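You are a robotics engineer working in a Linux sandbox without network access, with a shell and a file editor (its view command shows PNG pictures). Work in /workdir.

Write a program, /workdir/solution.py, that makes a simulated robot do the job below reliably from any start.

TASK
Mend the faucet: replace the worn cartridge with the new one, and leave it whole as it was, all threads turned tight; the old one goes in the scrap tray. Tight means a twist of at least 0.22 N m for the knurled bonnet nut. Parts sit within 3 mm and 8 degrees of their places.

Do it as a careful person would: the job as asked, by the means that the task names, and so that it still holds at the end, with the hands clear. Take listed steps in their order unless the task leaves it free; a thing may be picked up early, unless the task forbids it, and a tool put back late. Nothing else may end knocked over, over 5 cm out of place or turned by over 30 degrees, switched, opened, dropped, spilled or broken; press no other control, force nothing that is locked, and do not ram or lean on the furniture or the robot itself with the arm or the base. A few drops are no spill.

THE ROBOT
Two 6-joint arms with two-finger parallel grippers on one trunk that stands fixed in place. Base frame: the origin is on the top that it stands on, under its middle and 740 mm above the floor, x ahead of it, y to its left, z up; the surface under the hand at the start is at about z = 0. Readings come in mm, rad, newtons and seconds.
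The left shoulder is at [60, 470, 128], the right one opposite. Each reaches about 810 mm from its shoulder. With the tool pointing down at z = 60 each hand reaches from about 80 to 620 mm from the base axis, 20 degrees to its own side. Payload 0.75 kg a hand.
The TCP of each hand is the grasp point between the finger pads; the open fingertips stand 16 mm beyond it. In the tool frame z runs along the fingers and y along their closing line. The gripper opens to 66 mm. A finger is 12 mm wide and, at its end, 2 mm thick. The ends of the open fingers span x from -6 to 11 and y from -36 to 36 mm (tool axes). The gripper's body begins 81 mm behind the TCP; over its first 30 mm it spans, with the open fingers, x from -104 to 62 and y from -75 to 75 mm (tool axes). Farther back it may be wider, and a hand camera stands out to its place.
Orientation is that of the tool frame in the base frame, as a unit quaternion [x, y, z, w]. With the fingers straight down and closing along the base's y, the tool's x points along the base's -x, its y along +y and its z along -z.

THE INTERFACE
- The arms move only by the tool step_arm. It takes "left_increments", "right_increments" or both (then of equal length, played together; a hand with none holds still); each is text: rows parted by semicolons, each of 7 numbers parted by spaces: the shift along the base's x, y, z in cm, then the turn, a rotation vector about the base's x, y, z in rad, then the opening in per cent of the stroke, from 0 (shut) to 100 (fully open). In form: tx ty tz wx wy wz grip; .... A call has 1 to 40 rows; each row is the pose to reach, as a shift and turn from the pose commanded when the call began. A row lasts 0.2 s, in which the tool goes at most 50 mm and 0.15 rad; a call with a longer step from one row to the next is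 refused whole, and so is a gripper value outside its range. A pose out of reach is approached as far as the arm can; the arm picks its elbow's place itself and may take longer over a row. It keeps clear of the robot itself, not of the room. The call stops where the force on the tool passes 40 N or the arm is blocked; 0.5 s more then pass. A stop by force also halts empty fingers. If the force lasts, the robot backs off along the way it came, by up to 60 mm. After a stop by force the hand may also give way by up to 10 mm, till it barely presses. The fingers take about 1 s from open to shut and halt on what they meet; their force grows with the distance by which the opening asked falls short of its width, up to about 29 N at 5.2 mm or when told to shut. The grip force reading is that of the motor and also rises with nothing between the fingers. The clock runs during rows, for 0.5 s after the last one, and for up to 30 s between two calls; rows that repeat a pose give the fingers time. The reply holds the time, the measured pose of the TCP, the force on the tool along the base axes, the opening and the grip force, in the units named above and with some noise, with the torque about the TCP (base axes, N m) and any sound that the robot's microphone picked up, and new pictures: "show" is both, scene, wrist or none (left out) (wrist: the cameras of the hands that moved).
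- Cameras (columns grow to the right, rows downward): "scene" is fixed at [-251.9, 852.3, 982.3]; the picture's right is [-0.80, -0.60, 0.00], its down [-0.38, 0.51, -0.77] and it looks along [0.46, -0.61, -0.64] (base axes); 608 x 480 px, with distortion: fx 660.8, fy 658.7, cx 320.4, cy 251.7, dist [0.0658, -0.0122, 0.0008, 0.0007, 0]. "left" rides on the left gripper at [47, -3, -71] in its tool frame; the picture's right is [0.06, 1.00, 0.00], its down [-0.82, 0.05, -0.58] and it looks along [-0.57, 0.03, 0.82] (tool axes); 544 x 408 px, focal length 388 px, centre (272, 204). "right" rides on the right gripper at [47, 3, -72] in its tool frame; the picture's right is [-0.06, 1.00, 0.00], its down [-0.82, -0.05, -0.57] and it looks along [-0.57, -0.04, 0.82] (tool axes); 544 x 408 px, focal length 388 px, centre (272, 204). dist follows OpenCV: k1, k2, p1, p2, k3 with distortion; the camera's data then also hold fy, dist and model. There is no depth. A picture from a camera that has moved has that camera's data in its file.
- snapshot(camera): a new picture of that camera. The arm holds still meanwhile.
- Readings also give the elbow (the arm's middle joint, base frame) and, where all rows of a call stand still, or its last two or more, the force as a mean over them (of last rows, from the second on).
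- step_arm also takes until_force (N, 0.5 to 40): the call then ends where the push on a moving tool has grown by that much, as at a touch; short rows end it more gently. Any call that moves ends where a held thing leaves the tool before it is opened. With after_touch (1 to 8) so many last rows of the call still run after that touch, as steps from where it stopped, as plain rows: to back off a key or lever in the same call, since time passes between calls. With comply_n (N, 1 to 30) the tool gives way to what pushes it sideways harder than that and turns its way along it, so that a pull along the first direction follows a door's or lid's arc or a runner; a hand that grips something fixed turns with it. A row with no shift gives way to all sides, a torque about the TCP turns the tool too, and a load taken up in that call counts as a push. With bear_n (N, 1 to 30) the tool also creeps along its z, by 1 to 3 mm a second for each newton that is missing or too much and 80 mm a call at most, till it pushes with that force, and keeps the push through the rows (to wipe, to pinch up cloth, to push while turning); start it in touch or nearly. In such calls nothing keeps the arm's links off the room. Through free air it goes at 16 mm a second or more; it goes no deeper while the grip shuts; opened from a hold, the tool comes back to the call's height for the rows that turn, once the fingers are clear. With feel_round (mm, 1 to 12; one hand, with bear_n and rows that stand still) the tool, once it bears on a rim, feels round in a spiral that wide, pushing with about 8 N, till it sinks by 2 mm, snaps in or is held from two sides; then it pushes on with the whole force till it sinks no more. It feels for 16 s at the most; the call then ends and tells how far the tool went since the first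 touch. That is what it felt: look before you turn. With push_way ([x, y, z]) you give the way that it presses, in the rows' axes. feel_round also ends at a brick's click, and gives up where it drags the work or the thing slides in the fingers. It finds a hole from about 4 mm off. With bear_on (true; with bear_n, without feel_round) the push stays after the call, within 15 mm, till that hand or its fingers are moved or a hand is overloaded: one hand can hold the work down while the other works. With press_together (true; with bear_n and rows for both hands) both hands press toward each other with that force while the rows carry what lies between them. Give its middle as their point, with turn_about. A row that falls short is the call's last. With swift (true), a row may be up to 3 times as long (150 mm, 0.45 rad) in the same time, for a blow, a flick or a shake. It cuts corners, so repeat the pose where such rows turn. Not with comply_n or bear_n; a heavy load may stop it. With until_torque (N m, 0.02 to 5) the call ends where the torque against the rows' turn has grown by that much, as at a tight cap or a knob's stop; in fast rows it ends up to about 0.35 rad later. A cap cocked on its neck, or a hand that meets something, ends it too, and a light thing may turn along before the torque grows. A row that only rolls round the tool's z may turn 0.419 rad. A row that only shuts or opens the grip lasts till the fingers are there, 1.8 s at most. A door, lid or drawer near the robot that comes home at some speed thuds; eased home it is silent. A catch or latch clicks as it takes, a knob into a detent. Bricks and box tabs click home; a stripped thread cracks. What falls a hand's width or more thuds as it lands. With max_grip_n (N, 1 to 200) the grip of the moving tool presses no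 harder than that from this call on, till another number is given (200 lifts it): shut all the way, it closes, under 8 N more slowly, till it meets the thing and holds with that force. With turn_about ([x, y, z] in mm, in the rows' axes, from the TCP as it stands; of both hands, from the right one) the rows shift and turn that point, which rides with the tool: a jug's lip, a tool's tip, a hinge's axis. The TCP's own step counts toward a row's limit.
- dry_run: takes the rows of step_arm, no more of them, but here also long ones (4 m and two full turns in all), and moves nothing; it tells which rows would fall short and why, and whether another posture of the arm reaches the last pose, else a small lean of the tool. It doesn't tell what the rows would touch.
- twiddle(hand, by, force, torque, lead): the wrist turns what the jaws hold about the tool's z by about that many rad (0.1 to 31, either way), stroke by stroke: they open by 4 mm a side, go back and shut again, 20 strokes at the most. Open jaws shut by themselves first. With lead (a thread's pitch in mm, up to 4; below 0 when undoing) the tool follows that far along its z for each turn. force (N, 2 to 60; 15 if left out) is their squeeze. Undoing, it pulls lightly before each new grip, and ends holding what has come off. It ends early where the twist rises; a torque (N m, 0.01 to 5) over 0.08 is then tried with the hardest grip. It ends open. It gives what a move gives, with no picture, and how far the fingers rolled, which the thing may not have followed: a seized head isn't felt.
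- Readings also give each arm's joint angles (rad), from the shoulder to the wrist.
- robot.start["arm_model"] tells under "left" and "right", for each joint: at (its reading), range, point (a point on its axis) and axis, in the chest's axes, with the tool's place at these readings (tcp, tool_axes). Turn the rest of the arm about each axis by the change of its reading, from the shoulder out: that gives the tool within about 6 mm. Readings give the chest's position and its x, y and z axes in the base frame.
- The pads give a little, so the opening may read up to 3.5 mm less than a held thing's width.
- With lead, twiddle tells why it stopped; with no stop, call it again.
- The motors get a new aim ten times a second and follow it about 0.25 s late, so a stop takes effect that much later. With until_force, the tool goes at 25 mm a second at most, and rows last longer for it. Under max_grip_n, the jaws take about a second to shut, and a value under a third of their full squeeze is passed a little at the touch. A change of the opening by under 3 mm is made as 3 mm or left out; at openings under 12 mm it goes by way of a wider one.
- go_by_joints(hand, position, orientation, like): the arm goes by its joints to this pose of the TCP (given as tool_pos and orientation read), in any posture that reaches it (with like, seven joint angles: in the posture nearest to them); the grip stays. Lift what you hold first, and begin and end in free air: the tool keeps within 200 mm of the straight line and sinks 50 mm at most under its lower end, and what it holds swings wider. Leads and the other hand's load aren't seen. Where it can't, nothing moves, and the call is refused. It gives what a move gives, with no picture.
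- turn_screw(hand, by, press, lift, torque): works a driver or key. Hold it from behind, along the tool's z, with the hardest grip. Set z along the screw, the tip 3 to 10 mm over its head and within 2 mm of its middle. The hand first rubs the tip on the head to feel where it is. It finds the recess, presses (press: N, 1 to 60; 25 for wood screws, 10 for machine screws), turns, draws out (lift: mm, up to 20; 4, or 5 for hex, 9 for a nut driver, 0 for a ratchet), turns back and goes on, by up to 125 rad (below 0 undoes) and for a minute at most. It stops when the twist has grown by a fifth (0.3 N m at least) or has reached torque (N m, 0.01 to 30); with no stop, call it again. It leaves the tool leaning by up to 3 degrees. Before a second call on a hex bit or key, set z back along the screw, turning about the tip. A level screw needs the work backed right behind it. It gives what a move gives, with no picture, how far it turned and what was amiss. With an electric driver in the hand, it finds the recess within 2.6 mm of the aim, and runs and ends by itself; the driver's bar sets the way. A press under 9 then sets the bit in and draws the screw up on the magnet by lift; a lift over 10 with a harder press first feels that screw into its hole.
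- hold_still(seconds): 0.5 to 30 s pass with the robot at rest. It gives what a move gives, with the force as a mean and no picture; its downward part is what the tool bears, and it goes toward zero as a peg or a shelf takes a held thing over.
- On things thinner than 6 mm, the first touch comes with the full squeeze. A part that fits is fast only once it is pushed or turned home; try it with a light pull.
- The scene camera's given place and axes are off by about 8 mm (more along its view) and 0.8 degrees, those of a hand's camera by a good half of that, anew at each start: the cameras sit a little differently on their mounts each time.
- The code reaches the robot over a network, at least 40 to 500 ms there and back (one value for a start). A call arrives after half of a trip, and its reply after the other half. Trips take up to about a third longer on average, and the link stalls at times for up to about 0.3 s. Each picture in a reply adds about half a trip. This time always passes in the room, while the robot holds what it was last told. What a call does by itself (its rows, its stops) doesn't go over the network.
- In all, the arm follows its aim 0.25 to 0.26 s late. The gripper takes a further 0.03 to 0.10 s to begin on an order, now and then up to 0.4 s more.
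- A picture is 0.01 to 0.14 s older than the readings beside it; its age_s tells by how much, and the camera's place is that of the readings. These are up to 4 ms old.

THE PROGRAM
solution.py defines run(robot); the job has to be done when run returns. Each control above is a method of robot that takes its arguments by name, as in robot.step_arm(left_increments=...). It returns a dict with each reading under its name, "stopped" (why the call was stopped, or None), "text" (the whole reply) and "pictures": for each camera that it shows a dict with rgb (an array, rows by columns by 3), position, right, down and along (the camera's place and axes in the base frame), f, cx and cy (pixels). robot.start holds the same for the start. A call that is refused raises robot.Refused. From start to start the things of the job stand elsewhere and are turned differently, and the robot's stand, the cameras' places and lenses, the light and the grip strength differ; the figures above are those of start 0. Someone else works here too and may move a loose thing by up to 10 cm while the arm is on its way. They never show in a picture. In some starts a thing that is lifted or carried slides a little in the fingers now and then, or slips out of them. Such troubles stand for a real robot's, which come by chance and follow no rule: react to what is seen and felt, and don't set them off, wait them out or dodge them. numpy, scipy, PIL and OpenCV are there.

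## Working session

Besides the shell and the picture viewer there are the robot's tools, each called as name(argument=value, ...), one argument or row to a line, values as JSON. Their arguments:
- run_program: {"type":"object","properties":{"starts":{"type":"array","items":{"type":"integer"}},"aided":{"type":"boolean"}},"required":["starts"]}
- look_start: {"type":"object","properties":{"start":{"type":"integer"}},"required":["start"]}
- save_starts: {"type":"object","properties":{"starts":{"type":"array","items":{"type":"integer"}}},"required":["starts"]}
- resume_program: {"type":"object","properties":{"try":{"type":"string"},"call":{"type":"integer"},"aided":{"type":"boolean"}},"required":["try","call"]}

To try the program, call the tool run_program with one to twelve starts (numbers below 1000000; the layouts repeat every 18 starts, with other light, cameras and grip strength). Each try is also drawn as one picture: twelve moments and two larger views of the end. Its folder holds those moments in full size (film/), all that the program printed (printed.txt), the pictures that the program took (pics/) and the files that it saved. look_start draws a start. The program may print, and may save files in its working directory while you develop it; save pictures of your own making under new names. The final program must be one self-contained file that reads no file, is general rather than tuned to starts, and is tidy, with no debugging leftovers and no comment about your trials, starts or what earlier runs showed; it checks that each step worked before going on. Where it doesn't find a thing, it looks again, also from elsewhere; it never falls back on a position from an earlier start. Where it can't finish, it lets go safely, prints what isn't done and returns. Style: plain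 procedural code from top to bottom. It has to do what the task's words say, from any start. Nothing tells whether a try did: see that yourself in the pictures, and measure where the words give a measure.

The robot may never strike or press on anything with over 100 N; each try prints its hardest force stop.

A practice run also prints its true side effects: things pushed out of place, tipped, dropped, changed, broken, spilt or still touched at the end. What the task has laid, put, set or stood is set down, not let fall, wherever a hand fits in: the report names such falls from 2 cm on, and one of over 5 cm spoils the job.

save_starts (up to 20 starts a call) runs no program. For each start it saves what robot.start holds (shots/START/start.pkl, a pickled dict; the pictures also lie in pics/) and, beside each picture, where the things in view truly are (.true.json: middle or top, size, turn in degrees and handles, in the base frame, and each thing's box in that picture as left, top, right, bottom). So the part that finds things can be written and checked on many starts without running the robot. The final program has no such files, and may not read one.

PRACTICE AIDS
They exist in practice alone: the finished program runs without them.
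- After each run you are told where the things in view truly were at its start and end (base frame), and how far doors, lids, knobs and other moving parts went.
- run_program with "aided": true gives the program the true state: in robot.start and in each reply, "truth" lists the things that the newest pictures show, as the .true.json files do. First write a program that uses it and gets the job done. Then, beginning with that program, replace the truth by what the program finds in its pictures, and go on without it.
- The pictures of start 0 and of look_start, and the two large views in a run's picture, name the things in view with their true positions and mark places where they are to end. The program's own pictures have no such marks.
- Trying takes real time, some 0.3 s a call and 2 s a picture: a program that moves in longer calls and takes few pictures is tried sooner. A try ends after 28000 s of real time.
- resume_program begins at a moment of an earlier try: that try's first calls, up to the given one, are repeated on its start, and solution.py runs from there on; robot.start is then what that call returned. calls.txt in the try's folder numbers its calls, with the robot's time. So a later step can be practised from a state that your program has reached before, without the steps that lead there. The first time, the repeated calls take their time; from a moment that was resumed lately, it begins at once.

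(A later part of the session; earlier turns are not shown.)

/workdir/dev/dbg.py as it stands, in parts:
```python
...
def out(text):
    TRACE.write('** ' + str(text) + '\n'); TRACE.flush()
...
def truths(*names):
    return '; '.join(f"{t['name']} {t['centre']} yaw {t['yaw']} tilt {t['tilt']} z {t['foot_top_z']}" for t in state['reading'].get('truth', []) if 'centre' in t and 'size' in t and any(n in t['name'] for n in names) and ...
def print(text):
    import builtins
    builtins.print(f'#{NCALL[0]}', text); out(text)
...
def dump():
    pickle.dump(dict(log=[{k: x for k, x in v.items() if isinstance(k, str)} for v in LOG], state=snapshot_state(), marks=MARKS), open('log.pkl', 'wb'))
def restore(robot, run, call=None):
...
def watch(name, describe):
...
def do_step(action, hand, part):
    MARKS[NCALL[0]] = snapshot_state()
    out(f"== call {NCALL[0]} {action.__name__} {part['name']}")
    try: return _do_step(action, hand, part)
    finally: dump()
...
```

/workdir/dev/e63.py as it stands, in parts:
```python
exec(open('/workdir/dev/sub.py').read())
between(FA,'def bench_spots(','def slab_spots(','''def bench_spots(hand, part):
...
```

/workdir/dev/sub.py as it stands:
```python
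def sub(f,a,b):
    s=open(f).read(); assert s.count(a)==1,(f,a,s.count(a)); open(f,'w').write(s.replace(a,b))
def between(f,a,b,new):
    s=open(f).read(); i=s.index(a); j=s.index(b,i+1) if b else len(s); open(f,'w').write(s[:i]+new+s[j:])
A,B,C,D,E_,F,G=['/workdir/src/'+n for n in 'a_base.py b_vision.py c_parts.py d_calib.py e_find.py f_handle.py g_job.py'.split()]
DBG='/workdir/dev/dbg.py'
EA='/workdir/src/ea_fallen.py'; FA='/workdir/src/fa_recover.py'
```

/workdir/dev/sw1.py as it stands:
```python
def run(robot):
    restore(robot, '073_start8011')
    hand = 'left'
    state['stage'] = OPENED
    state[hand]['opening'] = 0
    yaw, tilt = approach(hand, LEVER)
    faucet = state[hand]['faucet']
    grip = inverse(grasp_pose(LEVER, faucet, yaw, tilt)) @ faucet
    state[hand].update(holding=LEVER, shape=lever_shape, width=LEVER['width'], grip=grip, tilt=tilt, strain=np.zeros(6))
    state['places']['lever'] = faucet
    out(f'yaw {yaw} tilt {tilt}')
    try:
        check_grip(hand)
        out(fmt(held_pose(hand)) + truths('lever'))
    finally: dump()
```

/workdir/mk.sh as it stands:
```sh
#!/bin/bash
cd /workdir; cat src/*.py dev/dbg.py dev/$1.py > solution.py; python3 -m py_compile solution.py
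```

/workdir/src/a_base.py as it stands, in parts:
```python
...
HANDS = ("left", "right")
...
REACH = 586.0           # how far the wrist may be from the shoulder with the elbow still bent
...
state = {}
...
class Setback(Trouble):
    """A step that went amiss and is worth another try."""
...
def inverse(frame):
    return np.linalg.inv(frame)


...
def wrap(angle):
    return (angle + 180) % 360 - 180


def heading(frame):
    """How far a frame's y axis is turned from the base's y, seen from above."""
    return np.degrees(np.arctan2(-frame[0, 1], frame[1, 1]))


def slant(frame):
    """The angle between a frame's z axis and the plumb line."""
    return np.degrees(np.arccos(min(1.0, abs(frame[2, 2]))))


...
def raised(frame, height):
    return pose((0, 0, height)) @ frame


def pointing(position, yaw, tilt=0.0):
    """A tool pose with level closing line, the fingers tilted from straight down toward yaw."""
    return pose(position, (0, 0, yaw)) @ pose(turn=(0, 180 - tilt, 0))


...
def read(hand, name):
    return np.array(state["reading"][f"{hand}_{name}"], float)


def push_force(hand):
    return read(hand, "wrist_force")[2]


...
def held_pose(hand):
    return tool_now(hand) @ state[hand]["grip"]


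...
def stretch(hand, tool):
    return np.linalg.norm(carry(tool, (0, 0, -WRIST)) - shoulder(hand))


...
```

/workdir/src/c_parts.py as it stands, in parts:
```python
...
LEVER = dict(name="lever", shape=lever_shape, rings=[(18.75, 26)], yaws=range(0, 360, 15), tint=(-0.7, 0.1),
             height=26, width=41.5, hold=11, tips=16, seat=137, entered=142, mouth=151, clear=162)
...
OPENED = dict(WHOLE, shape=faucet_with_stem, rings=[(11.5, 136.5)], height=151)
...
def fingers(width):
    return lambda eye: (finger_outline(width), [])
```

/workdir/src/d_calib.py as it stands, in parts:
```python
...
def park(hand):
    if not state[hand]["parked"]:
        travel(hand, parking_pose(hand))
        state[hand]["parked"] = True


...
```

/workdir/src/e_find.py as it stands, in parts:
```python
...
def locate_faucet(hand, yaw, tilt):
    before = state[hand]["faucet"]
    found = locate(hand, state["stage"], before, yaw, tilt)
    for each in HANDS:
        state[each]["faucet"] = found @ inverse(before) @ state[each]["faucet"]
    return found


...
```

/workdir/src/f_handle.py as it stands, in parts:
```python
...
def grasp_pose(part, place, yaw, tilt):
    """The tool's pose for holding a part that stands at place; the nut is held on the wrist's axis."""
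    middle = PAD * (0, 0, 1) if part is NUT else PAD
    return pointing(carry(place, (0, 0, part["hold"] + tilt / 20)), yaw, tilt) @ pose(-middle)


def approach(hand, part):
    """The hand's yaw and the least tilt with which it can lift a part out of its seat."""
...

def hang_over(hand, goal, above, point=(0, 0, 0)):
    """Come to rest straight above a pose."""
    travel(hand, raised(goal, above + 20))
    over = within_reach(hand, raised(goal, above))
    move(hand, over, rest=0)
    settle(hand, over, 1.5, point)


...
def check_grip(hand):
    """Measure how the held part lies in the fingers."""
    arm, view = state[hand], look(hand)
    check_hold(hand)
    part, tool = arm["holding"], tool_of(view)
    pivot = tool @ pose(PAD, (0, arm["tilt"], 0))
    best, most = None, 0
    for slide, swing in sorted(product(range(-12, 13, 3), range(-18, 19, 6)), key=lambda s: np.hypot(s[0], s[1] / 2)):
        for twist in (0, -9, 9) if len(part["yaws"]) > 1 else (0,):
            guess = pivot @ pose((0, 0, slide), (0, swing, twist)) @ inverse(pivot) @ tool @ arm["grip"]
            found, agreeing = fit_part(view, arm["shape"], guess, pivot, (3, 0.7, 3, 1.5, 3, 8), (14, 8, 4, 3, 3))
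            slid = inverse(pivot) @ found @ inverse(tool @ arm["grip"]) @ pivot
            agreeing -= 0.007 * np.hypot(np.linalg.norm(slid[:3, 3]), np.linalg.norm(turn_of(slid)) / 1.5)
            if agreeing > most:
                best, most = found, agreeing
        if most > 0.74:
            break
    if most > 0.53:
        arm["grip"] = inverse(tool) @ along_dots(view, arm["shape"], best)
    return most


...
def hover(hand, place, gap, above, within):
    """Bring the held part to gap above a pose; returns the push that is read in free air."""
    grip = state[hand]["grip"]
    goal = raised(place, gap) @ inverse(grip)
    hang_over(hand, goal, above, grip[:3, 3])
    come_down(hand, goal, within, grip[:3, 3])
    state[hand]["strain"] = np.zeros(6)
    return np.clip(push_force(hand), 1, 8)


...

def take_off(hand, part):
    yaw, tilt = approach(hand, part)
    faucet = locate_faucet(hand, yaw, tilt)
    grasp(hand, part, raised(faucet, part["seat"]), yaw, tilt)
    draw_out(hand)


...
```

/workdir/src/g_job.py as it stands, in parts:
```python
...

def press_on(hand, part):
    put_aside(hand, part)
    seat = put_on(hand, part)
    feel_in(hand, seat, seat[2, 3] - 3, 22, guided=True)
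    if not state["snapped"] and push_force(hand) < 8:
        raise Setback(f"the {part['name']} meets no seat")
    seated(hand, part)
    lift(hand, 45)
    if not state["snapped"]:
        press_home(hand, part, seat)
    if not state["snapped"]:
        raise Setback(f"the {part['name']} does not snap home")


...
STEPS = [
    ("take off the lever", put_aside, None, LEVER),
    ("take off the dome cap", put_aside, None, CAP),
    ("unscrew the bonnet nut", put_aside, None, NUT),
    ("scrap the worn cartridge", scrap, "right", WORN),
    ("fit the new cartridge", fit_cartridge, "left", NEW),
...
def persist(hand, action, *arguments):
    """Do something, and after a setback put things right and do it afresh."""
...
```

```bash
cd /workdir; grep -l press_home runs/0[4-6]*/trace.txt | while read t; do echo $t $(grep -m1 press_home $t | cut -c1-60) $(grep '== call' $t | tail -2 | tr '\n' ' '); done; cp -r src src_old10
python3 - <<'EOF'
exec(open('/workdir/dev/sub.py').read())
sub(F,'''    for slide, swing in sorted(product(range(-12, 13, 3), range(-18, 19, 6)), key=lambda s: np.hypot(s[0], s[1] / 2)):
        for twist''','''    for slide, swing in sorted(product(range(-12, 13, 3), range(-48, 49, 6)), key=lambda s: np.hypot(s[0], s[1] / 2)):
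        if most > (0.74 if abs(swing) <= 18 else 0.6):
            continue
        for twist''')
sub(F,'''                best, most = found, agreeing
        if most > 0.74:
            break
    if most > 0.53:''','''                best, most = found, agreeing
    if most > 0.53:''')
sub(F,'''    """Measure how the held part lies in the fingers."""''','''    """Measure how the held part lies in the fingers; returns how well the picture bears that out."""''')
sub(F,'''    goal = raised(place, gap) @ inverse(grip)
    hang_over''','''    goal = raised(place, gap) @ inverse(grip)
    if stretch(hand, goal) > REACH + 12:
        raise Setback(f"the {hand} hand cannot reach there with the {state[hand]['holding']['name']} held so")
    hang_over''')
sub(F,'''def take_off(hand, part):
    yaw, tilt = approach(hand, part)
    faucet = locate_faucet(hand, yaw, tilt)
''','''def take_off(hand, part):
    faucet, yaw, tilt = face_faucet(hand, part)
''')
sub(F,'''    yaw, tilt = approach(hand, part)
    faucet = locate_faucet(hand, yaw, tilt)
    seat = raised''','''    faucet, yaw, tilt = face_faucet(hand, part)
    seat = raised''')
sub(F,'''def hang_over(hand''','''def face_faucet(hand, part):
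    """Find the faucet afresh; returns its pose, and the hand's yaw and tilt for working on a part of it."""
    for _ in range(3):
        before, (yaw, tilt) = state[hand]["faucet"], approach(hand, part)
        faucet = locate_faucet(hand, yaw, tilt)
        if np.linalg.norm((faucet - before)[:2, 3]) < 8 and abs(wrap(heading(faucet) - heading(before))) < 8:
            break
    return faucet, yaw, tilt


def hang_over(hand''')
sub(F,'''        check_grip(hand)
        state["snapped"] = False''','''        if check_grip(hand) < 0.45 or slant(pointing((0, 0, 0), 0, tilt) @ state[hand]["grip"]) > 12:
            raise Setback(f"the {part['name']} has swung round in the fingers")
        state["snapped"] = False''')
sub(G,'''def press_on(hand, part):''','''def bears_on(hand, seat):
    """Whether the held part is felt to bear on something and seen to stand straight over its seat."""
    if push_force(hand) < 8 or check_grip(hand) < 0.45:
        return False
    return slant(held_pose(hand)) < 12 and np.linalg.norm((held_pose(hand) - seat)[:2, 3]) < 7


def press_on(hand, part):''')
sub(G,'''not state["snapped"] and push_force(hand) < 8:''','''not state["snapped"] and not bears_on(hand, seat):''')
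EOF
cat >> dev/dbg.py <<'EOF'
watch('bears_on', lambda r, n, hand, seat: f"{r} slant {slant(held_pose(hand)):.1f} off {(held_pose(hand) - seat)[:3,3].round(1)} F {read(hand, 'wrist_force')} " + truths('lever', 'dome'))
EOF
cat > dev/sw2.py <<'EOF'
def run(robot):
    restore(robot, '073_start8011')
    hand = 'left'
    state['stage'] = OPENED
    state[hand]['opening'] = 0
    yaw, tilt = approach(hand, LEVER)
    faucet = state[hand]['faucet']
    grip = inverse(grasp_pose(LEVER, faucet, yaw, tilt)) @ faucet
    state[hand].update(holding=LEVER, shape=lever_shape, width=LEVER['width'], grip=grip, tilt=tilt, strain=np.zeros(6))
    state['places']['lever'] = faucet
    try:
        bears_on(hand, raised(faucet, 137))
        check_grip(hand)
        persist(hand, lambda: (state[hand]['holding'] is None) or (_ for _ in ()).throw(Setback('test')))
        do_step(*STEPS[7][1:])
        for hand in HANDS: park(hand)
    finally: dump()
EOF
./mk.sh sw2
```

```text
runs/044_start16/trace.txt #614 set_grip<press_home<pres r t=1033.4 p=[329.3 -11.7 194. __pycache__ dev mk.sh pics runs shots solution.py src src_old1 src_old2 src_old3 src_old4 src_old5 src_old6 src_old7 src_old8 src_old9 start0 == call 485 press_on dome cap __pycache__ dev mk.sh pics runs shots solution.py src src_old1 src_old2 src_old3 src_old4 src_old5 src_old6 src_old7 src_old8 src_old9 start0 == call 546 press_on lever
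runs/044_start7/trace.txt #565 set_grip<press_home<pres r t=953.3 p=[323.1 -72.1 196.5 __pycache__ dev mk.sh pics runs shots solution.py src src_old1 src_old2 src_old3 src_old4 src_old5 src_old6 src_old7 src_old8 src_old9 start0 == call 460 press_on dome cap __pycache__ dev mk.sh pics runs shots solution.py src src_old1 src_old2 src_old3 src_old4 src_old5 src_old6 src_old7 src_old8 src_old9 start0 == call 502 press_on lever
runs/045_start108/trace.txt #689 set_grip<press_home<pres r t=1031.0 p=[379.6 -8. 170. __pycache__ dev mk.sh pics runs shots solution.py src src_old1 src_old2 src_old3 src_old4 src_old5 src_old6 src_old7 src_old8 src_old9 start0 == call 621 press_on dome cap __pycache__ dev mk.sh pics runs shots solution.py src src_old1 src_old2 src_old3 src_old4 src_old5 src_old6 src_old7 src_old8 src_old9 start0 == call 713 press_on lever
runs/045_start112/trace.txt #565 set_grip<press_home<pres l t=972.4 p=[306.2 84.4 190.2 __pycache__ dev mk.sh pics runs shots solution.py src src_old1 src_old2 src_old3 src_old4 src_old5 src_old6 src_old7 src_old8 src_old9 start0 == call 437 press_on dome cap __pycache__ dev mk.sh pics runs shots solution.py src src_old1 src_old2 src_old3 src_old4 src_old5 src_old6 src_old7 src_old8 src_old9 start0 == call 480 press_on lever
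runs/045_start125/trace.txt #569 set_grip<press_home<pres r t=835.0 p=[273.7 -72.8 192.9 __pycache__ dev mk.sh pics runs shots solution.py src src_old1 src_old2 src_old3 src_old4 src_old5 src_old6 src_old7 src_old8 src_old9 start0 == call 462 press_on dome cap __pycache__ dev mk.sh pics runs shots solution.py src src_old1 src_old2 src_old3 src_old4 src_old5 src_old6 src_old7 src_old8 src_old9 start0 == call 515 press_on lever
runs/046_start108/trace.txt #558 set_grip<press_home<pres r t=821.0 p=[375.3 -14.9 170.7 __pycache__ dev mk.sh pics runs shots solution.py src src_old1 src_old2 src_old3 src_old4 src_old5 src_old6 src_old7 src_old8 src_old9 start0 == call 464 press_on dome cap __pycache__ dev mk.sh pics runs shots solution.py src src_old1 src_old2 src_old3 src_old4 src_old5 src_old6 src_old7 src_old8 src_old9 start0 == call 592 press_on lever
runs/047_start1022/trace.txt #554 set_grip<press_home<pres l t=833.9 p=[211.7 59.5 158.7 __pycache__ dev mk.sh pics runs shots solution.py src src_old1 src_old2 src_old3 src_old4 src_old5 src_old6 src_old7 src_old8 src_old9 start0 == call 497 press_on dome cap __pycache__ dev mk.sh pics runs shots solution.py src src_old1 src_old2 src_old3 src_old4 src_old5 src_old6 src_old7 src_old8 src_old9 start0 == call 574 press_on lever
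runs/048_start1013/trace.txt #534 set_grip<press_home<pres l t=835.1 p=[328.3 40.6 162.8 __pycache__ dev mk.sh pics runs shots solution.py src src_old1 src_old2 src_old3 src_old4 src_old5 src_old6 src_old7 src_old8 src_old9 start0 == call 472 press_on dome cap __pycache__ dev mk.sh pics runs shots solution.py src src_old1 src_old2 src_old3 src_old4 src_old5 src_old6 src_old7 src_old8 src_old9 start0 == call 555 press_on lever
runs/051_start2002/trace.txt #551 set_grip<press_home<pres l t=826.6 p=[306. 84. 192.] y __pycache__ dev mk.sh pics runs shots solution.py src src_old1 src_old2 src_old3 src_old4 src_old5 src_old6 src_old7 src_old8 src_old9 start0 == call 455 press_on dome cap __pycache__ dev mk.sh pics runs shots solution.py src src_old1 src_old2 src_old3 src_old4 src_old5 src_old6 src_old7 src_old8 src_old9 start0 == call 499 press_on lever
runs/051_start2005/trace.txt #640 set_grip<press_home<pres r t=984.8 p=[325.8 -66.1 160.4 __pycache__ dev mk.sh pics runs shots solution.py src src_old1 src_old2 src_old3 src_old4 src_old5 src_old6 src_old7 src_old8 src_old9 start0 == call 576 press_on dome cap __pycache__ dev mk.sh pics runs shots solution.py src src_old1 src_old2 src_old3 src_old4 src_old5 src_old6 src_old7 src_old8 src_old9 start0 == call 662 press_on lever
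runs/056_start4022/trace.txt #535 set_grip<press_home<pres l t=788.0 p=[297.2 147. 194.6 __pycache__ dev mk.sh pics runs shots solution.py src src_old1 src_old2 src_old3 src_old4 src_old5 src_old6 src_old7 src_old8 src_old9 start0 == call 436 press_on dome cap __pycache__ dev mk.sh pics runs shots solution.py src src_old1 src_old2 src_old3 src_old4 src_old5 src_old6 src_old7 src_old8 src_old9 start0 == call 485 press_on lever
runs/057_start5017/trace.txt #533 set_grip<press_home<pres l t=795.2 p=[266.7 49. 188.6 __pycache__ dev mk.sh pics runs shots solution.py src src_old1 src_old2 src_old3 src_old4 src_old5 src_old6 src_old7 src_old8 src_old9 start0 == call 437 press_on dome cap __pycache__ dev mk.sh pics runs shots solution.py src src_old1 src_old2 src_old3 src_old4 src_old5 src_old6 src_old7 src_old8 src_old9 start0 == call 480 press_on lever
runs/062_start6009/trace.txt #515 set_grip<press_home<pres r t=773.0 p=[315.7 -71.3 154.6 __pycache__ dev mk.sh pics runs shots solution.py src src_old1 src_old2 src_old3 src_old4 src_old5 src_old6 src_old7 src_old8 src_old9 start0 == call 463 press_on dome cap __pycache__ dev mk.sh pics runs shots solution.py src src_old1 src_old2 src_old3 src_old4 src_old5 src_old6 src_old7 src_old8 src_old9 start0 == call 538 press_on lever
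runs/062_start7017/trace.txt #517 set_grip<press_home<pres r t=852.3 p=[309.6 -68.3 154.9 __pycache__ dev mk.sh pics runs shots solution.py src src_old1 src_old2 src_old3 src_old4 src_old5 src_old6 src_old7 src_old8 src_old9 start0 == call 462 press_on dome cap __pycache__ dev mk.sh pics runs shots solution.py src src_old1 src_old2 src_old3 src_old4 src_old5 src_old6 src_old7 src_old8 src_old9 start0 == call 544 press_on lever
```

resume_program(
  try="064_start8011",
  call=491,
  aided=true,
)

```text
start 8011: the program ran to its end; ended at 1038 s after 97 calls; force stops 0; side effects: none; picture: runs/075_start8011/film.png
truly, at the start (base frame, mm): faucet middle [290.0, 57.0, 59.0], turned -106.0 degrees; new cartridge middle [355.0, 275.0, 37.0], turned -6.0 degrees; chrome dome cap middle [324.0, 47.0, 121.0], turned -106.0 degrees; chrome lever handle middle [287.0, 57.0, 150.0], turned -106.0 degrees; scrap tray top [328.0, -228.0, 4.0], turned -73.0 degrees; scrap tray middle [328.0, -228.0, 15.0], turned -73.0 degrees; white parts tray middle [359.0, 308.0, 8.0], turned -92.0 degrees; faucet leaflet middle [587.0, 289.0, 133.0], turned -88.0 degrees
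truly, at the end (base frame, mm): faucet middle [290.0, 56.0, 59.0], turned -106.0 degrees; chrome dome cap middle [324.0, 46.0, 121.0], turned -106.0 degrees; chrome lever handle middle [287.0, 56.0, 150.0], turned -106.0 degrees; worn cartridge middle [328.0, -226.0, 37.0], turned -125.0 degrees; scrap tray top [328.0, -228.0, 4.0], turned -73.0 degrees; white parts tray middle [359.0, 308.0, 8.0], turned -92.0 degrees; scrap tray middle [328.0, -228.0, 15.0], turned -73.0 degrees; orange crew t-shirt middle [557.0, -418.0, 44.0], its own corners (two of the hem, then the upper outer ends) [[463.0, -425.0, 3.0], [567.0, -399.0, 2.0], [476.0, -546.0, 12.0], [488.0, -358.0, 1.0]], the middle of its top edge [667.0, -449.0, 5.0], 12% lying open; faucet leaflet middle [587.0, 289.0, 133.0], turned -88.0 degrees
#1 Setback: test.
```

resume_program(
  try="064_start8011",
  call=526,
  aided=true,
)

```text
start 8011: the program ran to its end; ended at 1161 s after 112 calls; force stops 0; side effects: none; picture: runs/076_start8011/film.png
truly, at the start (base frame, mm): faucet middle [290.0, 57.0, 59.0], turned -106.0 degrees; new cartridge middle [355.0, 275.0, 37.0], turned -6.0 degrees; chrome dome cap middle [324.0, 47.0, 121.0], turned -106.0 degrees; chrome lever handle middle [287.0, 57.0, 150.0], turned -106.0 degrees; scrap tray top [328.0, -228.0, 4.0], turned -73.0 degrees; scrap tray middle [328.0, -228.0, 15.0], turned -73.0 degrees; white parts tray middle [359.0, 308.0, 8.0], turned -92.0 degrees; faucet leaflet middle [587.0, 289.0, 133.0], turned -88.0 degrees
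truly, at the end (base frame, mm): faucet middle [291.0, 56.0, 59.0], turned -106.0 degrees; chrome dome cap middle [325.0, 46.0, 121.0], turned -106.0 degrees; chrome lever handle middle [288.0, 56.0, 150.0], turned -106.0 degrees; worn cartridge middle [328.0, -226.0, 37.0], turned -125.0 degrees; scrap tray top [328.0, -228.0, 4.0], turned -73.0 degrees; white parts tray middle [359.0, 308.0, 8.0], turned -92.0 degrees; scrap tray middle [328.0, -228.0, 15.0], turned -73.0 degrees; orange crew t-shirt middle [557.0, -418.0, 44.0], its own corners (two of the hem, then the upper outer ends) [[463.0, -425.0, 3.0], [567.0, -399.0, 2.0], [476.0, -546.0, 12.0], [488.0, -358.0, 1.0]], the middle of its top edge [667.0, -449.0, 5.0], 12% lying open; faucet leaflet middle [587.0, 289.0, 133.0], turned -88.0 degrees
#2 Setback: test.
```

```bash
cd /workdir; for r in 075 076; do echo $r; grep '^\*\*' runs/${r}_start8011/trace.txt | cut -c1-260; done
```

```text
075
**   bears_on #0 False slant 1.4 off [-3.  -1.9 52.1] F [-5.5  8.3 -3.9] chrome dome cap [324.0, 46.0, 121.0] yaw -106.0 tilt 0 z [107.0, 135.0]; chrome lever handle [288.0, 55.0, 186.0] yaw -106.0 tilt 24 z [149.0, 223.0]
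**   check_grip #1 0.77 [  3.3   0.5 -18.2] yaw -90.4 lean [-21.5  -1.7]
** Setback: test.
**   pull #1 True 1 steps Fz 0..0 side 0
**   check_grip #3 0.81 [  4.3   0.7 -18.3] yaw -90.4 lean [-23.3  -2.2]
**   plan_landing #3 [142. 199.   4.] up 12 tilt 12
**   check_grip #6 0.86 [  4.    0.7 -18.2] yaw -89.6 lean [-22.8  -2.3]
**   set_down #18 [142.5 199.1   4.4] yaw 99.8 lea 4 steps Fz -0..7 side 1
**   exact_place #38 [145. 200.  18.] score 0.21 [143. 199.  14.] up 1 low 0 | chrome lever handle [174.0, 207.0, 13.0] yaw 100.0 tilt 0 z [0.0, 26.0]
** == call 38 press_on lever
**   locate #42 OPENED [330.  44.   1.] yaw -106.5 l moved [ 0.6 -0.7  1. ] tilt 0 looks 1
**   locate #46 lever [143.3 199.    1.2] yaw 101.7 moved [ 0.6 -0.   0.6] tilt 0 looks 1
**   fit_upright #49 lever 0.87 moved [-0.8 -0.1 -0.6]
**   check_grip #62 0.80 [ -1.3  -0.2 -17.1] yaw -91.5 lean [-1.7  0.1]
**   feel_in #78 True 8 steps Fz -1..1 side 12 u=[329.6  44.4 142. ]
**       #91 creep<feel_in<press_on<persist<do_st heard: snap..
**   feel_in #91 True 13 steps Fz 0..19 side 6 u=[330.6  44.  137.2]
076
**   check_grip #1 0.44 [ -2.   0. -19.] yaw -90.0 lean [-0.  0.]
**   bears_on #1 False slant 22.2 off [-17.8  -5.    4.4] F [-11.8   0.6  20.8] chrome dome cap [324.0, 46.0, 121.0] yaw -106.0 tilt 0 z [107.0, 135.0]; chrome lever handle [283.0, 48.0, 135.0] yaw -107.0 tilt 43 z [84.0, 186.0]
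**   check_grip #2 0.42 [ -2.   0. -19.] yaw -90.0 lean [-0.  0.]
** Setback: test.
**   pull #16 True 14 steps Fz -4..16 side 16
**   check_grip #18 0.42 [ -2.   0. -19.] yaw -90.0 lean [-0.  0.]
**   plan_landing #18 [145. 200.   0.] up 0 tilt 0
**   check_grip #22 0.40 [ -2.   0. -19.] yaw -90.0 lean [-0.  0.]
**   set_down #34 [145. 200.   0.] yaw 100.0 5 steps Fz 2..8 side 2
**   exact_place #54 [145. 200.  18.] score 0.22 [135. 197.  13.] up 2 low -0 | chrome lever handle [166.0, 205.0, 13.0] yaw 101.0 tilt 0 z [0.0, 26.0]
** == call 54 press_on lever
**   locate #58 OPENED [331.5  43.9   1.2] yaw -106.4 l moved [ 2.1 -0.8  1.2] tilt 0 looks 1
**   locate #62 lever [135.2 196.9   1.3] yaw 102.2 moved [0.8 0.5 0.9] tilt 0 looks 1
**   fit_upright #65 lever 0.85 moved [-0.9 -0.  -0.9]
**   check_grip #75 0.88 [ -0.7   0.  -20.5] yaw -93.1 lean [-0.9 -0. ]
**   feel_in #93 True 6 steps Fz -0..2 side 8 u=[332.  44. 141.]
**       #106 creep<feel_in<press_on<persist<do_st heard: snap..
**   feel_in #106 True 13 steps Fz -0..22 side 8 u=[332.7  43.5 136.2]
```

```bash
cd /workdir; cat > dev/ph1.py <<'EOF'
CASES = [('062_start6009', 463, 6), ('062_start7017', 462, 6), ('057_start5017', 480, 7), ('056_start4022', 485, 7),
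         ('051_start2002', 499, 7), ('051_start2005', 576, 6), ('048_start1013', 472, 6), ('047_start1022', 497, 6)]
def run(robot):
    def when(run, call):
        return float(next(l for l in open(f'/workdir/runs/{run}/calls.txt') if l.split()[0] == str(call)).split()[1])
    run_, call, first = min(CASES, key=lambda c: abs(when(*c[:2]) - robot.start['clock']))
    out(run_)
    restore(robot, run_, call)
    try:
        do_step(*STEPS[first][1:])
    finally: dump()
EOF
./mk.sh ph1; for c in "062_start6009 463" "062_start7017 462" "057_start5017 480" "056_start4022 485" "051_start2002 499" "051_start2005 576" "048_start1013 472" "047_start1022 497"; do set -- $c; grep "^$2 " runs/$1/calls.txt; done
```

```text
463 708.8 s step_arm
462 779.0 s step_arm
480 727.9 s step_arm
485 726.8 s step_arm
499 756.9 s step_arm
576 910.0 s step_arm
472 755.9 s step_arm
497 764.6 s step_arm
```

resume_program(
  try="062_start6009",
  call=463,
  aided=true,
)

```text
start 6009: the program ran to its end; ended at 776 s after 51 calls; force stops 0; side effects: none; picture: runs/077_start6009/film.png
truly, at the start (base frame, mm): faucet middle [268.0, -67.0, 59.0], turned -83.0 degrees; new cartridge middle [298.0, 274.0, 37.0], turned -77.0 degrees; chrome dome cap middle [303.0, -63.0, 121.0], turned -83.0 degrees; chrome lever handle middle [265.0, -67.0, 150.0], turned -83.0 degrees; scrap tray top [301.0, -314.0, 4.0], turned -66.0 degrees; scrap tray middle [301.0, -314.0, 15.0], turned -66.0 degrees; white parts tray middle [301.0, 241.0, 8.0], turned -86.0 degrees; faucet leaflet middle [524.0, 181.0, 133.0], turned -86.0 degrees; orange crew t-shirt middle [507.0, -467.0, 44.0], its own corners (two of the hem, then the upper outer ends) [[413.0, -475.0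, 3.0], [517.0, -449.0, 2.0], [426.0, -596.0, 12.0], [438.0, -408.0, 1.0]], the middle of its top edge [617.0, -499.0, 5.0], 12% lying open
truly, at the end (base frame, mm): faucet middle [269.0, -72.0, 59.0], turned -86.0 degrees; new cartridge middle [303.0, -70.0, 118.0], turned -84.0 degrees; knurled bonnet nut middle [304.0, -70.0, 117.0], turned 171.0 degrees; chrome dome cap middle [305.0, -69.0, 122.0], turned -84.0 degrees; chrome lever handle middle [137.0, -251.0, 13.0], turned -20.0 degrees; worn cartridge middle [300.0, -314.0, 37.0], turned -109.0 degrees; scrap tray top [301.0, -314.0, 4.0], turned -66.0 degrees; scrap tray middle [301.0, -314.0, 15.0], turned -66.0 degrees; faucet leaflet middle [524.0, 181.0, 133.0], turned -86.0 degrees; white parts tray middle [301.0, 241.0, 8.0], turned -86.0 degrees
```

resume_program(
  try="062_start7017",
  call=462,
  aided=true,
)

```text
start 7017: the program ran to its end; ended at 890 s after 80 calls; force stops 0; side effects: none; picture: runs/078_start7017/film.png
truly, at the start (base frame, mm): faucet middle [268.0, -67.0, 59.0], turned -83.0 degrees; new cartridge middle [298.0, 273.0, 37.0], turned -77.0 degrees; chrome dome cap middle [303.0, -63.0, 121.0], turned -83.0 degrees; chrome lever handle middle [265.0, -67.0, 150.0], turned -83.0 degrees; scrap tray top [301.0, -315.0, 4.0], turned -66.0 degrees; scrap tray middle [301.0, -315.0, 15.0], turned -66.0 degrees; white parts tray middle [301.0, 241.0, 8.0], turned -86.0 degrees; faucet leaflet middle [524.0, 181.0, 133.0], turned -86.0 degrees; orange crew t-shirt middle [507.0, -468.0, 44.0], its own corners (two of the hem, then the upper outer ends) [[413.0, -475.0, 3.0], [517.0, -449.0, 2.0], [426.0, -596.0, 12.0], [438.0,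 -408.0, 1.0]], the middle of its top edge [617.0, -499.0, 5.0], 12% lying open
truly, at the end (base frame, mm): faucet middle [267.0, -72.0, 59.0], turned -86.0 degrees; new cartridge middle [301.0, -70.0, 118.0], turned -86.0 degrees; knurled bonnet nut middle [303.0, -70.0, 117.0], turned -157.0 degrees; chrome dome cap middle [303.0, -70.0, 121.0], turned -95.0 degrees; chrome lever handle middle [134.0, -290.0, 13.0], turned -25.0 degrees; worn cartridge middle [302.0, -314.0, 37.0], turned -109.0 degrees; scrap tray top [301.0, -314.0, 4.0], turned -66.0 degrees; scrap tray middle [301.0, -314.0, 15.0], turned -66.0 degrees; faucet leaflet middle [524.0, 181.0, 133.0], turned -86.0 degrees; white parts tray middle [301.0, 241.0, 8.0], turned -86.0 degrees
```

resume_program(
  try="057_start5017",
  call=480,
  aided=true,
)

```text
start 5017: the program ran to its end; ended at 801 s after 60 calls; force stops 0; side effects: none; picture: runs/079_start5017/film.png
truly, at the start (base frame, mm): faucet middle [227.0, 40.0, 59.0], turned -82.0 degrees; new cartridge middle [305.0, 347.0, 37.0], turned -107.0 degrees; chrome dome cap middle [262.0, 45.0, 121.0], turned -82.0 degrees; chrome lever handle middle [224.0, 39.0, 150.0], turned -82.0 degrees; faucet leaflet middle [558.0, 208.0, 133.0], turned -83.0 degrees; white parts tray middle [334.0, 346.0, 8.0], turned -86.0 degrees; scrap tray middle [291.0, -314.0, 15.0], turned -61.0 degrees
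truly, at the end (base frame, mm): faucet middle [227.0, 41.0, 59.0], turned -82.0 degrees; chrome dome cap middle [262.0, 46.0, 121.0], turned -83.0 degrees; chrome lever handle middle [224.0, 41.0, 150.0], turned -82.0 degrees; worn cartridge middle [289.0, -314.0, 37.0], turned -115.0 degrees; scrap tray top [291.0, -314.0, 4.0], turned -61.0 degrees; scrap tray middle [291.0, -314.0, 15.0], turned -61.0 degrees; faucet leaflet middle [558.0, 208.0, 133.0], turned -83.0 degrees; white parts tray middle [334.0, 346.0, 8.0], turned -86.0 degrees; orange crew t-shirt middle [557.0, -418.0, 44.0], its own corners (two of the hem, then the upper outer ends) [[463.0, -425.0, 3.0], [567.0, -399.0, 2.0], [476.0, -546.0, 12.0], [488.0, -358.0, 1.0]], the middle of its top edge [667.0, -449.0, 5.0], 12% lying open
```

resume_program(
  try="056_start4022",
  call=485,
  aided=true,
)

```text
start 4022: the program ran to its end; ended at 784 s after 47 calls; force stops 0; side effects: none; picture: runs/080_start4022/film.png
truly, at the start (base frame, mm): faucet middle [255.0, 151.0, 59.0], turned -90.0 degrees; new cartridge middle [394.0, 403.0, 37.0], turned -178.0 degrees; chrome dome cap middle [290.0, 151.0, 121.0], turned -90.0 degrees; chrome lever handle middle [252.0, 151.0, 150.0], turned -90.0 degrees; scrap tray top [302.0, -237.0, 4.0], turned -85.0 degrees; white parts tray middle [365.0, 369.0, 8.0], turned -110.0 degrees; faucet leaflet middle [594.0, 232.0, 133.0], turned -92.0 degrees; scrap tray middle [302.0, -237.0, 15.0], turned -85.0 degrees; orange crew t-shirt middle [557.0, -367.0, 44.0], its own corners (two of the hem, then the upper outer ends) [[463.0, -375.0, 3.0], [567.0, -349.0, 2.0], [476.0, -496.0, 12.0], [488.0, -308.0, 1.0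]], the middle of its top edge [667.0, -399.0, 5.0], 12% lying open
truly, at the end (base frame, mm): faucet middle [256.0, 147.0, 59.0], turned -92.0 degrees; chrome dome cap middle [291.0, 145.0, 121.0], turned -93.0 degrees; chrome lever handle middle [253.0, 147.0, 150.0], turned -92.0 degrees; worn cartridge middle [305.0, -237.0, 37.0], turned -71.0 degrees; scrap tray top [302.0, -237.0, 4.0], turned -85.0 degrees; white parts tray middle [365.0, 369.0, 8.0], turned -110.0 degrees; faucet leaflet middle [594.0, 232.0, 133.0], turned -92.0 degrees; scrap tray middle [302.0, -237.0, 15.0], turned -85.0 degrees; orange crew t-shirt middle [557.0, -367.0, 44.0], its own corners (two of the hem, then the upper outer ends) [[463.0, -375.0, 3.0], [567.0, -349.0, 2.0], [476.0, -496.0, 12.0], [488.0, -308.0, 1.0]], the middle of its top edge [667.0, -399.0, 5.0], 12% lying open
```

resume_program(
  try="051_start2002",
  call=499,
  aided=true,
)

```text
start 2002: the program ran to its end; ended at 828 s after 55 calls; force stops 0; side effects: none; picture: runs/081_start2002/film.png
truly, at the start (base frame, mm): faucet middle [277.0, 62.0, 59.0], turned -56.0 degrees; new cartridge middle [330.0, 356.0, 37.0], turned -140.0 degrees; chrome dome cap middle [306.0, 81.0, 121.0], turned -56.0 degrees; chrome lever handle middle [274.0, 60.0, 150.0], turned -56.0 degrees; scrap tray top [332.0, -322.0, 4.0], turned -101.0 degrees; white parts tray middle [311.0, 322.0, 8.0], turned -114.0 degrees; faucet leaflet middle [593.0, 187.0, 133.0], turned -98.0 degrees; scrap tray middle [332.0, -322.0, 15.0], turned -101.0 degrees
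truly, at the end (base frame, mm): faucet middle [276.0, 59.0, 59.0], turned -57.0 degrees; chrome dome cap middle [306.0, 78.0, 121.0], turned -59.0 degrees; chrome lever handle middle [274.0, 58.0, 150.0], turned -58.0 degrees; worn cartridge middle [335.0, -321.0, 37.0], turned -96.0 degrees; scrap tray top [332.0, -322.0, 4.0], turned -101.0 degrees; white parts tray middle [311.0, 322.0, 8.0], turned -114.0 degrees; scrap tray middle [332.0, -322.0, 15.0], turned -101.0 degrees; faucet leaflet middle [593.0, 187.0, 133.0], turned -98.0 degrees; orange crew t-shirt middle [557.0, -418.0, 44.0], its own corners (two of the hem, then the upper outer ends) [[463.0, -425.0, 3.0], [567.0, -399.0, 2.0], [476.0, -546.0, 12.0], [488.0, -358.0, 1.0]], the middle of its top edge [667.0, -449.0, 5.0], 12% lying open
```

resume_program(
  try="048_start1013",
  call=472,
  aided=true,
)

```text
start 1013: the program ran to its end; ended at 867 s after 84 calls; force stops 0; side effects: none; picture: runs/082_start1013/film.png
truly, at the start (base frame, mm): faucet middle [310.0, 14.0, 59.0], turned -24.0 degrees; new cartridge middle [312.0, 249.0, 37.0], turned -87.0 degrees; chrome dome cap middle [324.0, 46.0, 121.0], turned -24.0 degrees; chrome lever handle middle [309.0, 11.0, 150.0], turned -24.0 degrees; scrap tray top [297.0, -291.0, 4.0], turned -109.0 degrees; white parts tray middle [350.0, 240.0, 8.0], turned -114.0 degrees; faucet leaflet middle [565.0, 139.0, 133.0], turned -93.0 degrees; scrap tray middle [297.0, -291.0, 15.0], turned -109.0 degrees
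truly, at the end (base frame, mm): faucet middle [310.0, 13.0, 59.0], turned -25.0 degrees; new cartridge middle [324.0, 43.0, 118.0], turned -25.0 degrees; knurled bonnet nut middle [325.0, 45.0, 117.0], turned -88.0 degrees; chrome dome cap middle [325.0, 45.0, 121.0], turned -25.0 degrees; chrome lever handle middle [145.0, 169.0, 13.0], turned -163.0 degrees; worn cartridge middle [300.0, -289.0, 37.0], turned -51.0 degrees; scrap tray top [297.0, -291.0, 4.0], turned -109.0 degrees; white parts tray middle [346.0, 242.0, 8.0], turned -114.0 degrees; faucet leaflet middle [565.0, 139.0, 133.0], turned -93.0 degrees; scrap tray middle [297.0, -291.0, 15.0], turned -109.0 degrees; orange crew t-shirt middle [507.0, -467.0, 44.0], its own corners (two of the hem, then the upper outer ends) [[413.0, -475.0, 3.0], [517.0, -449.0, 2.0], [426.0, -596.0, 12.0], [438.0, -408.0, 1.0]], the middle of its top edge [617.0, -499.0, 5.0], 12% lying open
```

```bash
cd /workdir; ls runs | tail -8; for r in runs/07[7-9]_* runs/08*; do echo $r; grep '^\*\*' $r/trace.txt | grep -a 'bears_on\|check_grip\|Setback\|heard\|feel_in #' | cut -c1-230; done; diff <(cat src_old10/*.py) <(cat src/*.py)
```

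```text
075_start8011
076_start8011
077_start6009
078_start7017
079_start5017
080_start4022
081_start2002
082_start1013
runs/077_start6009
**   check_grip #485 0.83 [ -2.1  -0.1 -18.8] yaw -142.3 lean [-0.4  0.1]
**   feel_in #495 True 7 steps Fz 2..2 side 3 u=[315.  -71.5 110.8]
**   feel_in #507 False 12 steps Fz 6..25 side 6 u=[316.2 -69.  104.4]
**   check_grip #508 0.53 [ -2.1  -0.1 -18.8] yaw -142.3 lean [-0.4  0.1]
**   bears_on #508 True slant 1.4 off [ 0.9  2.3 -2.6] F [-3.5 -4.6 22.5] chrome dome cap [305.0, -69.0, 122.0] yaw -84.0 tilt 0 z [108.0, 136.0]; chrome lever handle [137.0, -251.0, 13.0] yaw -20.0 tilt 0 z [0.0, 26.0]
**       #513 set_grip<open_hand<seated<press_on<p heard: snap..
runs/078_start7017
**   check_grip #483 0.85 [ -1.5  -0.1 -20. ] yaw -141.9 lean [-0.5  0.3]
**   feel_in #494 True 7 steps Fz 1..2 side 2 u=[313.7 -71.6 111.1]
**   feel_in #508 False 14 steps Fz 2..26 side 11 u=[314.6 -69.  103.7]
**   check_grip #509 0.55 [ -3.    0.  -16.2] yaw -142.5 lean [ 0.1 -0. ]
**   bears_on #509 True slant 1.0 off [-0.2  0.5  0.9] F [-3.3 -3.2 25.6] chrome dome cap [303.0, -69.0, 122.0] yaw -94.0 tilt 0 z [108.0, 136.0]; chrome lever handle [134.0, -290.0, 13.0] yaw -25.0 tilt 0 z [0.0, 26.0]
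**       #537 creep<press_home<press_on<persist<do heard: snap..
runs/079_start5017
**   check_grip #501 0.81 [ -0.7  -0.2 -18.7] yaw -89.1 lean [-0.2 -0.1]
**   feel_in #525 True 7 steps Fz -0..2 side 3 u=[267.3  46.  142.2]
**       #536 creep<feel_in<press_on<persist<do_st heard: snap..
**   feel_in #536 True 11 steps Fz 1..24 side 5 u=[267.7  46.5 136.3]
runs/080_start4022
**   check_grip #506 0.76 [ -0.5   0.  -20. ] yaw -90.8 lean [-0.6  0.1]
**   feel_in #521 True 8 steps Fz 1..4 side 2 u=[296.  146.7 140.2]
**       #527 creep<feel_in<press_on<persist<do_st heard: snap..
**   feel_in #527 True 6 steps Fz 6..18 side 2 u=[296.9 147.1 136.8]
runs/081_start2002
**   check_grip #522 0.92 [ -2.2   0.2 -19.3] yaw -89.7 lean [-0.1 -0.5]
**   feel_in #540 True 7 steps Fz 0..5 side 3 u=[306.   82.8 140.6]
**       #549 creep<feel_in<press_on<persist<do_st heard: snap..
**   feel_in #549 True 9 steps Fz 1..20 side 7 u=[306.7  83.8 136.7]
runs/082_start1013
**   check_grip #494 0.96 [ -1.    0.1 -20.7] yaw 33.3 lean [-0.2 -0.1]
**   feel_in #513 True 11 steps Fz -4..2 side 11 u=[327.8  42.6 111.1]
**   feel_in #526 True 13 steps Fz 5..20 side 8 u=[329.3  40.2 105.5]
**   check_grip #527 0.52 [ -1.    0.1 -20.7] yaw 33.3 lean [-0.2 -0.1]
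**   bears_on #527 True slant 2.6 off [ 1.8 -1.9 -3.4] F [-1.9  4.5 19.9] chrome dome cap [325.0, 45.0, 122.0] yaw -26.0 tilt 0 z [108.0, 136.0]; chrome lever handle [145.0, 169.0, 13.0] yaw -163.0 tilt 0 z [0.0, 26.0]
**       #550 creep<press_home<press_on<persist<do heard: snap..
1481a1482,1491
> def face_faucet(hand, part):
>     """Find the faucet afresh; returns its pose, and the hand's yaw and tilt for working on a part of it."""
>     for _ in range(3):
>         before, (yaw, tilt) = state[hand]["faucet"], approach(hand, part)
>         faucet = locate_faucet(hand, yaw, tilt)
>         if np.linalg.norm((faucet - before)[:2, 3]) < 8 and abs(wrap(heading(faucet) - heading(before))) < 8:
>             break
>     return faucet, yaw, tilt
> 
> 
1567c1577
<     """Measure how the held part lies in the fingers."""
---
>     """Measure how the held part lies in the fingers; returns how well the picture bears that out."""
1573c1583,1585
<     for slide, swing in sorted(product(range(-12, 13, 3), range(-18, 19, 6)), key=lambda s: np.hypot(s[0], s[1] / 2)):
---
>     for slide, swing in sorted(product(range(-12, 13, 3), range(-48, 49, 6)), key=lambda s: np.hypot(s[0], s[1] / 2)):
>         if most > (0.74 if abs(swing) <= 18 else 0.6):
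>             continue
1581,1582d1592
<         if most > 0.74:
<             break
1613a1624,1625
>     if stretch(hand, goal) > REACH + 12:
>         raise Setback(f"the {hand} hand cannot reach there with the {state[hand]['holding']['name']} held so")
1778,1779c1790
<     yaw, tilt = approach(hand, part)
<     faucet = locate_faucet(hand, yaw, tilt)
---
>     faucet, yaw, tilt = face_faucet(hand, part)
1809,1810c1820
<     yaw, tilt = approach(hand, part)
<     faucet = locate_faucet(hand, yaw, tilt)
---
>     faucet, yaw, tilt = face_faucet(hand, part)
1821c1831,1832
<         check_grip(hand)
---
>         if check_grip(hand) < 0.45 or slant(pointing((0, 0, 0), 0, tilt) @ state[hand]["grip"]) > 12:
>             raise Setback(f"the {part['name']} has swung round in the fingers")
2246a2258,2264
> def bears_on(hand, seat):
>     """Whether the held part is felt to bear on something and seen to stand straight over its seat."""
>     if push_force(hand) < 8 or check_grip(hand) < 0.45:
>         return False
>     return slant(held_pose(hand)) < 12 and np.linalg.norm((held_pose(hand) - seat)[:2, 3]) < 7
> 
> 
2251c2269
<     if not state["snapped"] and push_force(hand) < 8:
---
>     if not state["snapped"] and not bears_on(hand, seat):
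```

```bash
cd /workdir; python3 - <<'EOF'
exec(open('/workdir/dev/sub.py').read())
between(G,'def bears_on(','def press_on(','''def bears_on(hand, seat):
    """Whether the held part bears on its seat; the lever, which can swing in the fingers, is looked at too."""
    if push_force(hand) < 8 or state[hand]["holding"] is LEVER and check_grip(hand) < 0.45:
        return False
    return slant(held_pose(hand)) < 12 and np.linalg.norm((held_pose(hand) - seat)[:2, 3]) < 9


''')
import glob,re,numpy as np
offs={'dome cap':[], 'lever':[]}
for t in sorted(glob.glob('/workdir/runs/0[4-8]*/trace.txt')):
    step=None; seat=None; k=0
    for l in open(t):
        if l.startswith('** == call'): step=' '.join(l.split()[5:]) if 'press_on' in l else None
        m=re.match(r'\*\*   locate #\d+ OPENED \[(.*?)\]',l)
        if m: seat=np.array(m[1].split(),float)
        m=re.match(r'\*\*   feel_in #.*u=\[(.*?)\]',l)
        if m and step: offs[step].append(np.hypot(*(np.array(m[1].split(),float)-seat)[:2]))
for k,v in offs.items(): print(k,len(v),np.percentile(v,[50,90,99,100]).round(1))
EOF
cat > dev/ph2.py <<'EOF'
_feel = feel_in
def feel_in(hand, line, depth, force, offsets=((0, 0, 0),), guided=False):
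    return _feel(hand, line, depth, 9 if guided else force, offsets, guided)
EOF
cat dev/ph1.py >> dev/ph2.py; ./mk.sh ph2
```

```text
dome cap 167 [0.6 1.4 2.7 4.3]
lever 171 [0.7 1.3 1.9 2.1]
```

resume_program(
  try="057_start5017",
  call=480,
  aided=true,
)

```text
start 5017: the program ran to its end; ended at 828 s after 82 calls; force stops 0; side effects: none; picture: runs/083_start5017/film.png
truly, at the start (base frame, mm): faucet middle [227.0, 40.0, 59.0], turned -82.0 degrees; new cartridge middle [305.0, 347.0, 37.0], turned -107.0 degrees; chrome dome cap middle [262.0, 45.0, 121.0], turned -82.0 degrees; chrome lever handle middle [224.0, 39.0, 150.0], turned -82.0 degrees; faucet leaflet middle [558.0, 208.0, 133.0], turned -83.0 degrees; white parts tray middle [334.0, 346.0, 8.0], turned -86.0 degrees; scrap tray middle [291.0, -314.0, 15.0], turned -61.0 degrees
truly, at the end (base frame, mm): faucet middle [227.0, 41.0, 59.0], turned -82.0 degrees; chrome dome cap middle [262.0, 46.0, 121.0], turned -83.0 degrees; chrome lever handle middle [225.0, 40.0, 150.0], turned -81.0 degrees; worn cartridge middle [289.0, -314.0, 37.0], turned -115.0 degrees; scrap tray top [291.0, -314.0, 4.0], turned -61.0 degrees; scrap tray middle [291.0, -314.0, 15.0], turned -61.0 degrees; faucet leaflet middle [558.0, 208.0, 133.0], turned -83.0 degrees; orange crew t-shirt middle [557.0, -418.0, 44.0], its own corners (two of the hem, then the upper outer ends) [[463.0, -425.0, 3.0], [567.0, -399.0, 2.0], [476.0, -546.0, 12.0], [488.0, -358.0, 1.0]], the middle of its top edge [667.0, -449.0, 5.0], 12% lying open; white parts tray middle [334.0, 346.0, 8.0], turned -86.0 degrees
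```

```bash
cd /workdir; r=$(ls -d runs/* | tail -1); echo $r; grep '^\*\*' $r/trace.txt | cut -c1-250; cat src/*.py > solution.py; python3 -m py_compile solution.py; awk 'length>120' solution.py
```

```text
runs/083_start5017
** 057_start5017
** == call 480 press_on lever
**   locate #484 OPENED [266.9  46.3   0.7] yaw -81.2 moved [-0.4  1.   2. ] tilt 0 looks 1
**   locate #488 lever [159.7 211.    0.6] yaw -155.6 l moved [ 0.1 -0.   0.6] tilt 0 looks 1
**   fit_upright #492 lever 0.84 moved [-0.1 -0.5 -0.2]
**   check_grip #504 0.81 [ -2.1  -0.1 -18.2] yaw -91.0 lean [-0.4 -0.8]
**   feel_in #520 True 7 steps Fz 0..2 side 9 u=[267.   46.7 140.3]
**   feel_in #529 False 9 steps Fz 1..14 side 6 u=[266.7  45.9 138.7]
**   check_grip #530 0.81 [ -1.9   0.  -18.3] yaw -90.8 lean [-0.9 -1.2]
**   bears_on #530 True slant 1.7 off [ 0.1 -0.4  0.7] F [-0.7  0.2 14. ] chrome dome cap [262.0, 46.0, 121.0] yaw -83.0 tilt 0 z [107.0, 135.0]; chrome lever handle [225.0, 40.0, 151.0] yaw -81.0 tilt 2 z [137.0, 165.0]
**       #557 creep<press_home<press_on<persist<do heard: snap..
```

```bash
cd /workdir; cat src/*.py | cmp - solution.py && echo "clean build"; python3 -m py_compile solution.py; awk 'length>120' solution.py; grep -n 'truth\|pickle\|open(' solution.py | grep -v 'def \|open_area\|_open' ; python3 -m pyflakes solution.py 2>/dev/null; cp solution.py dev/clean_v4.py; wc -l solution.py; ls runs | tail -3
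```

```text
clean build
2361 solution.py
081_start2002
082_start1013
083_start5017
```

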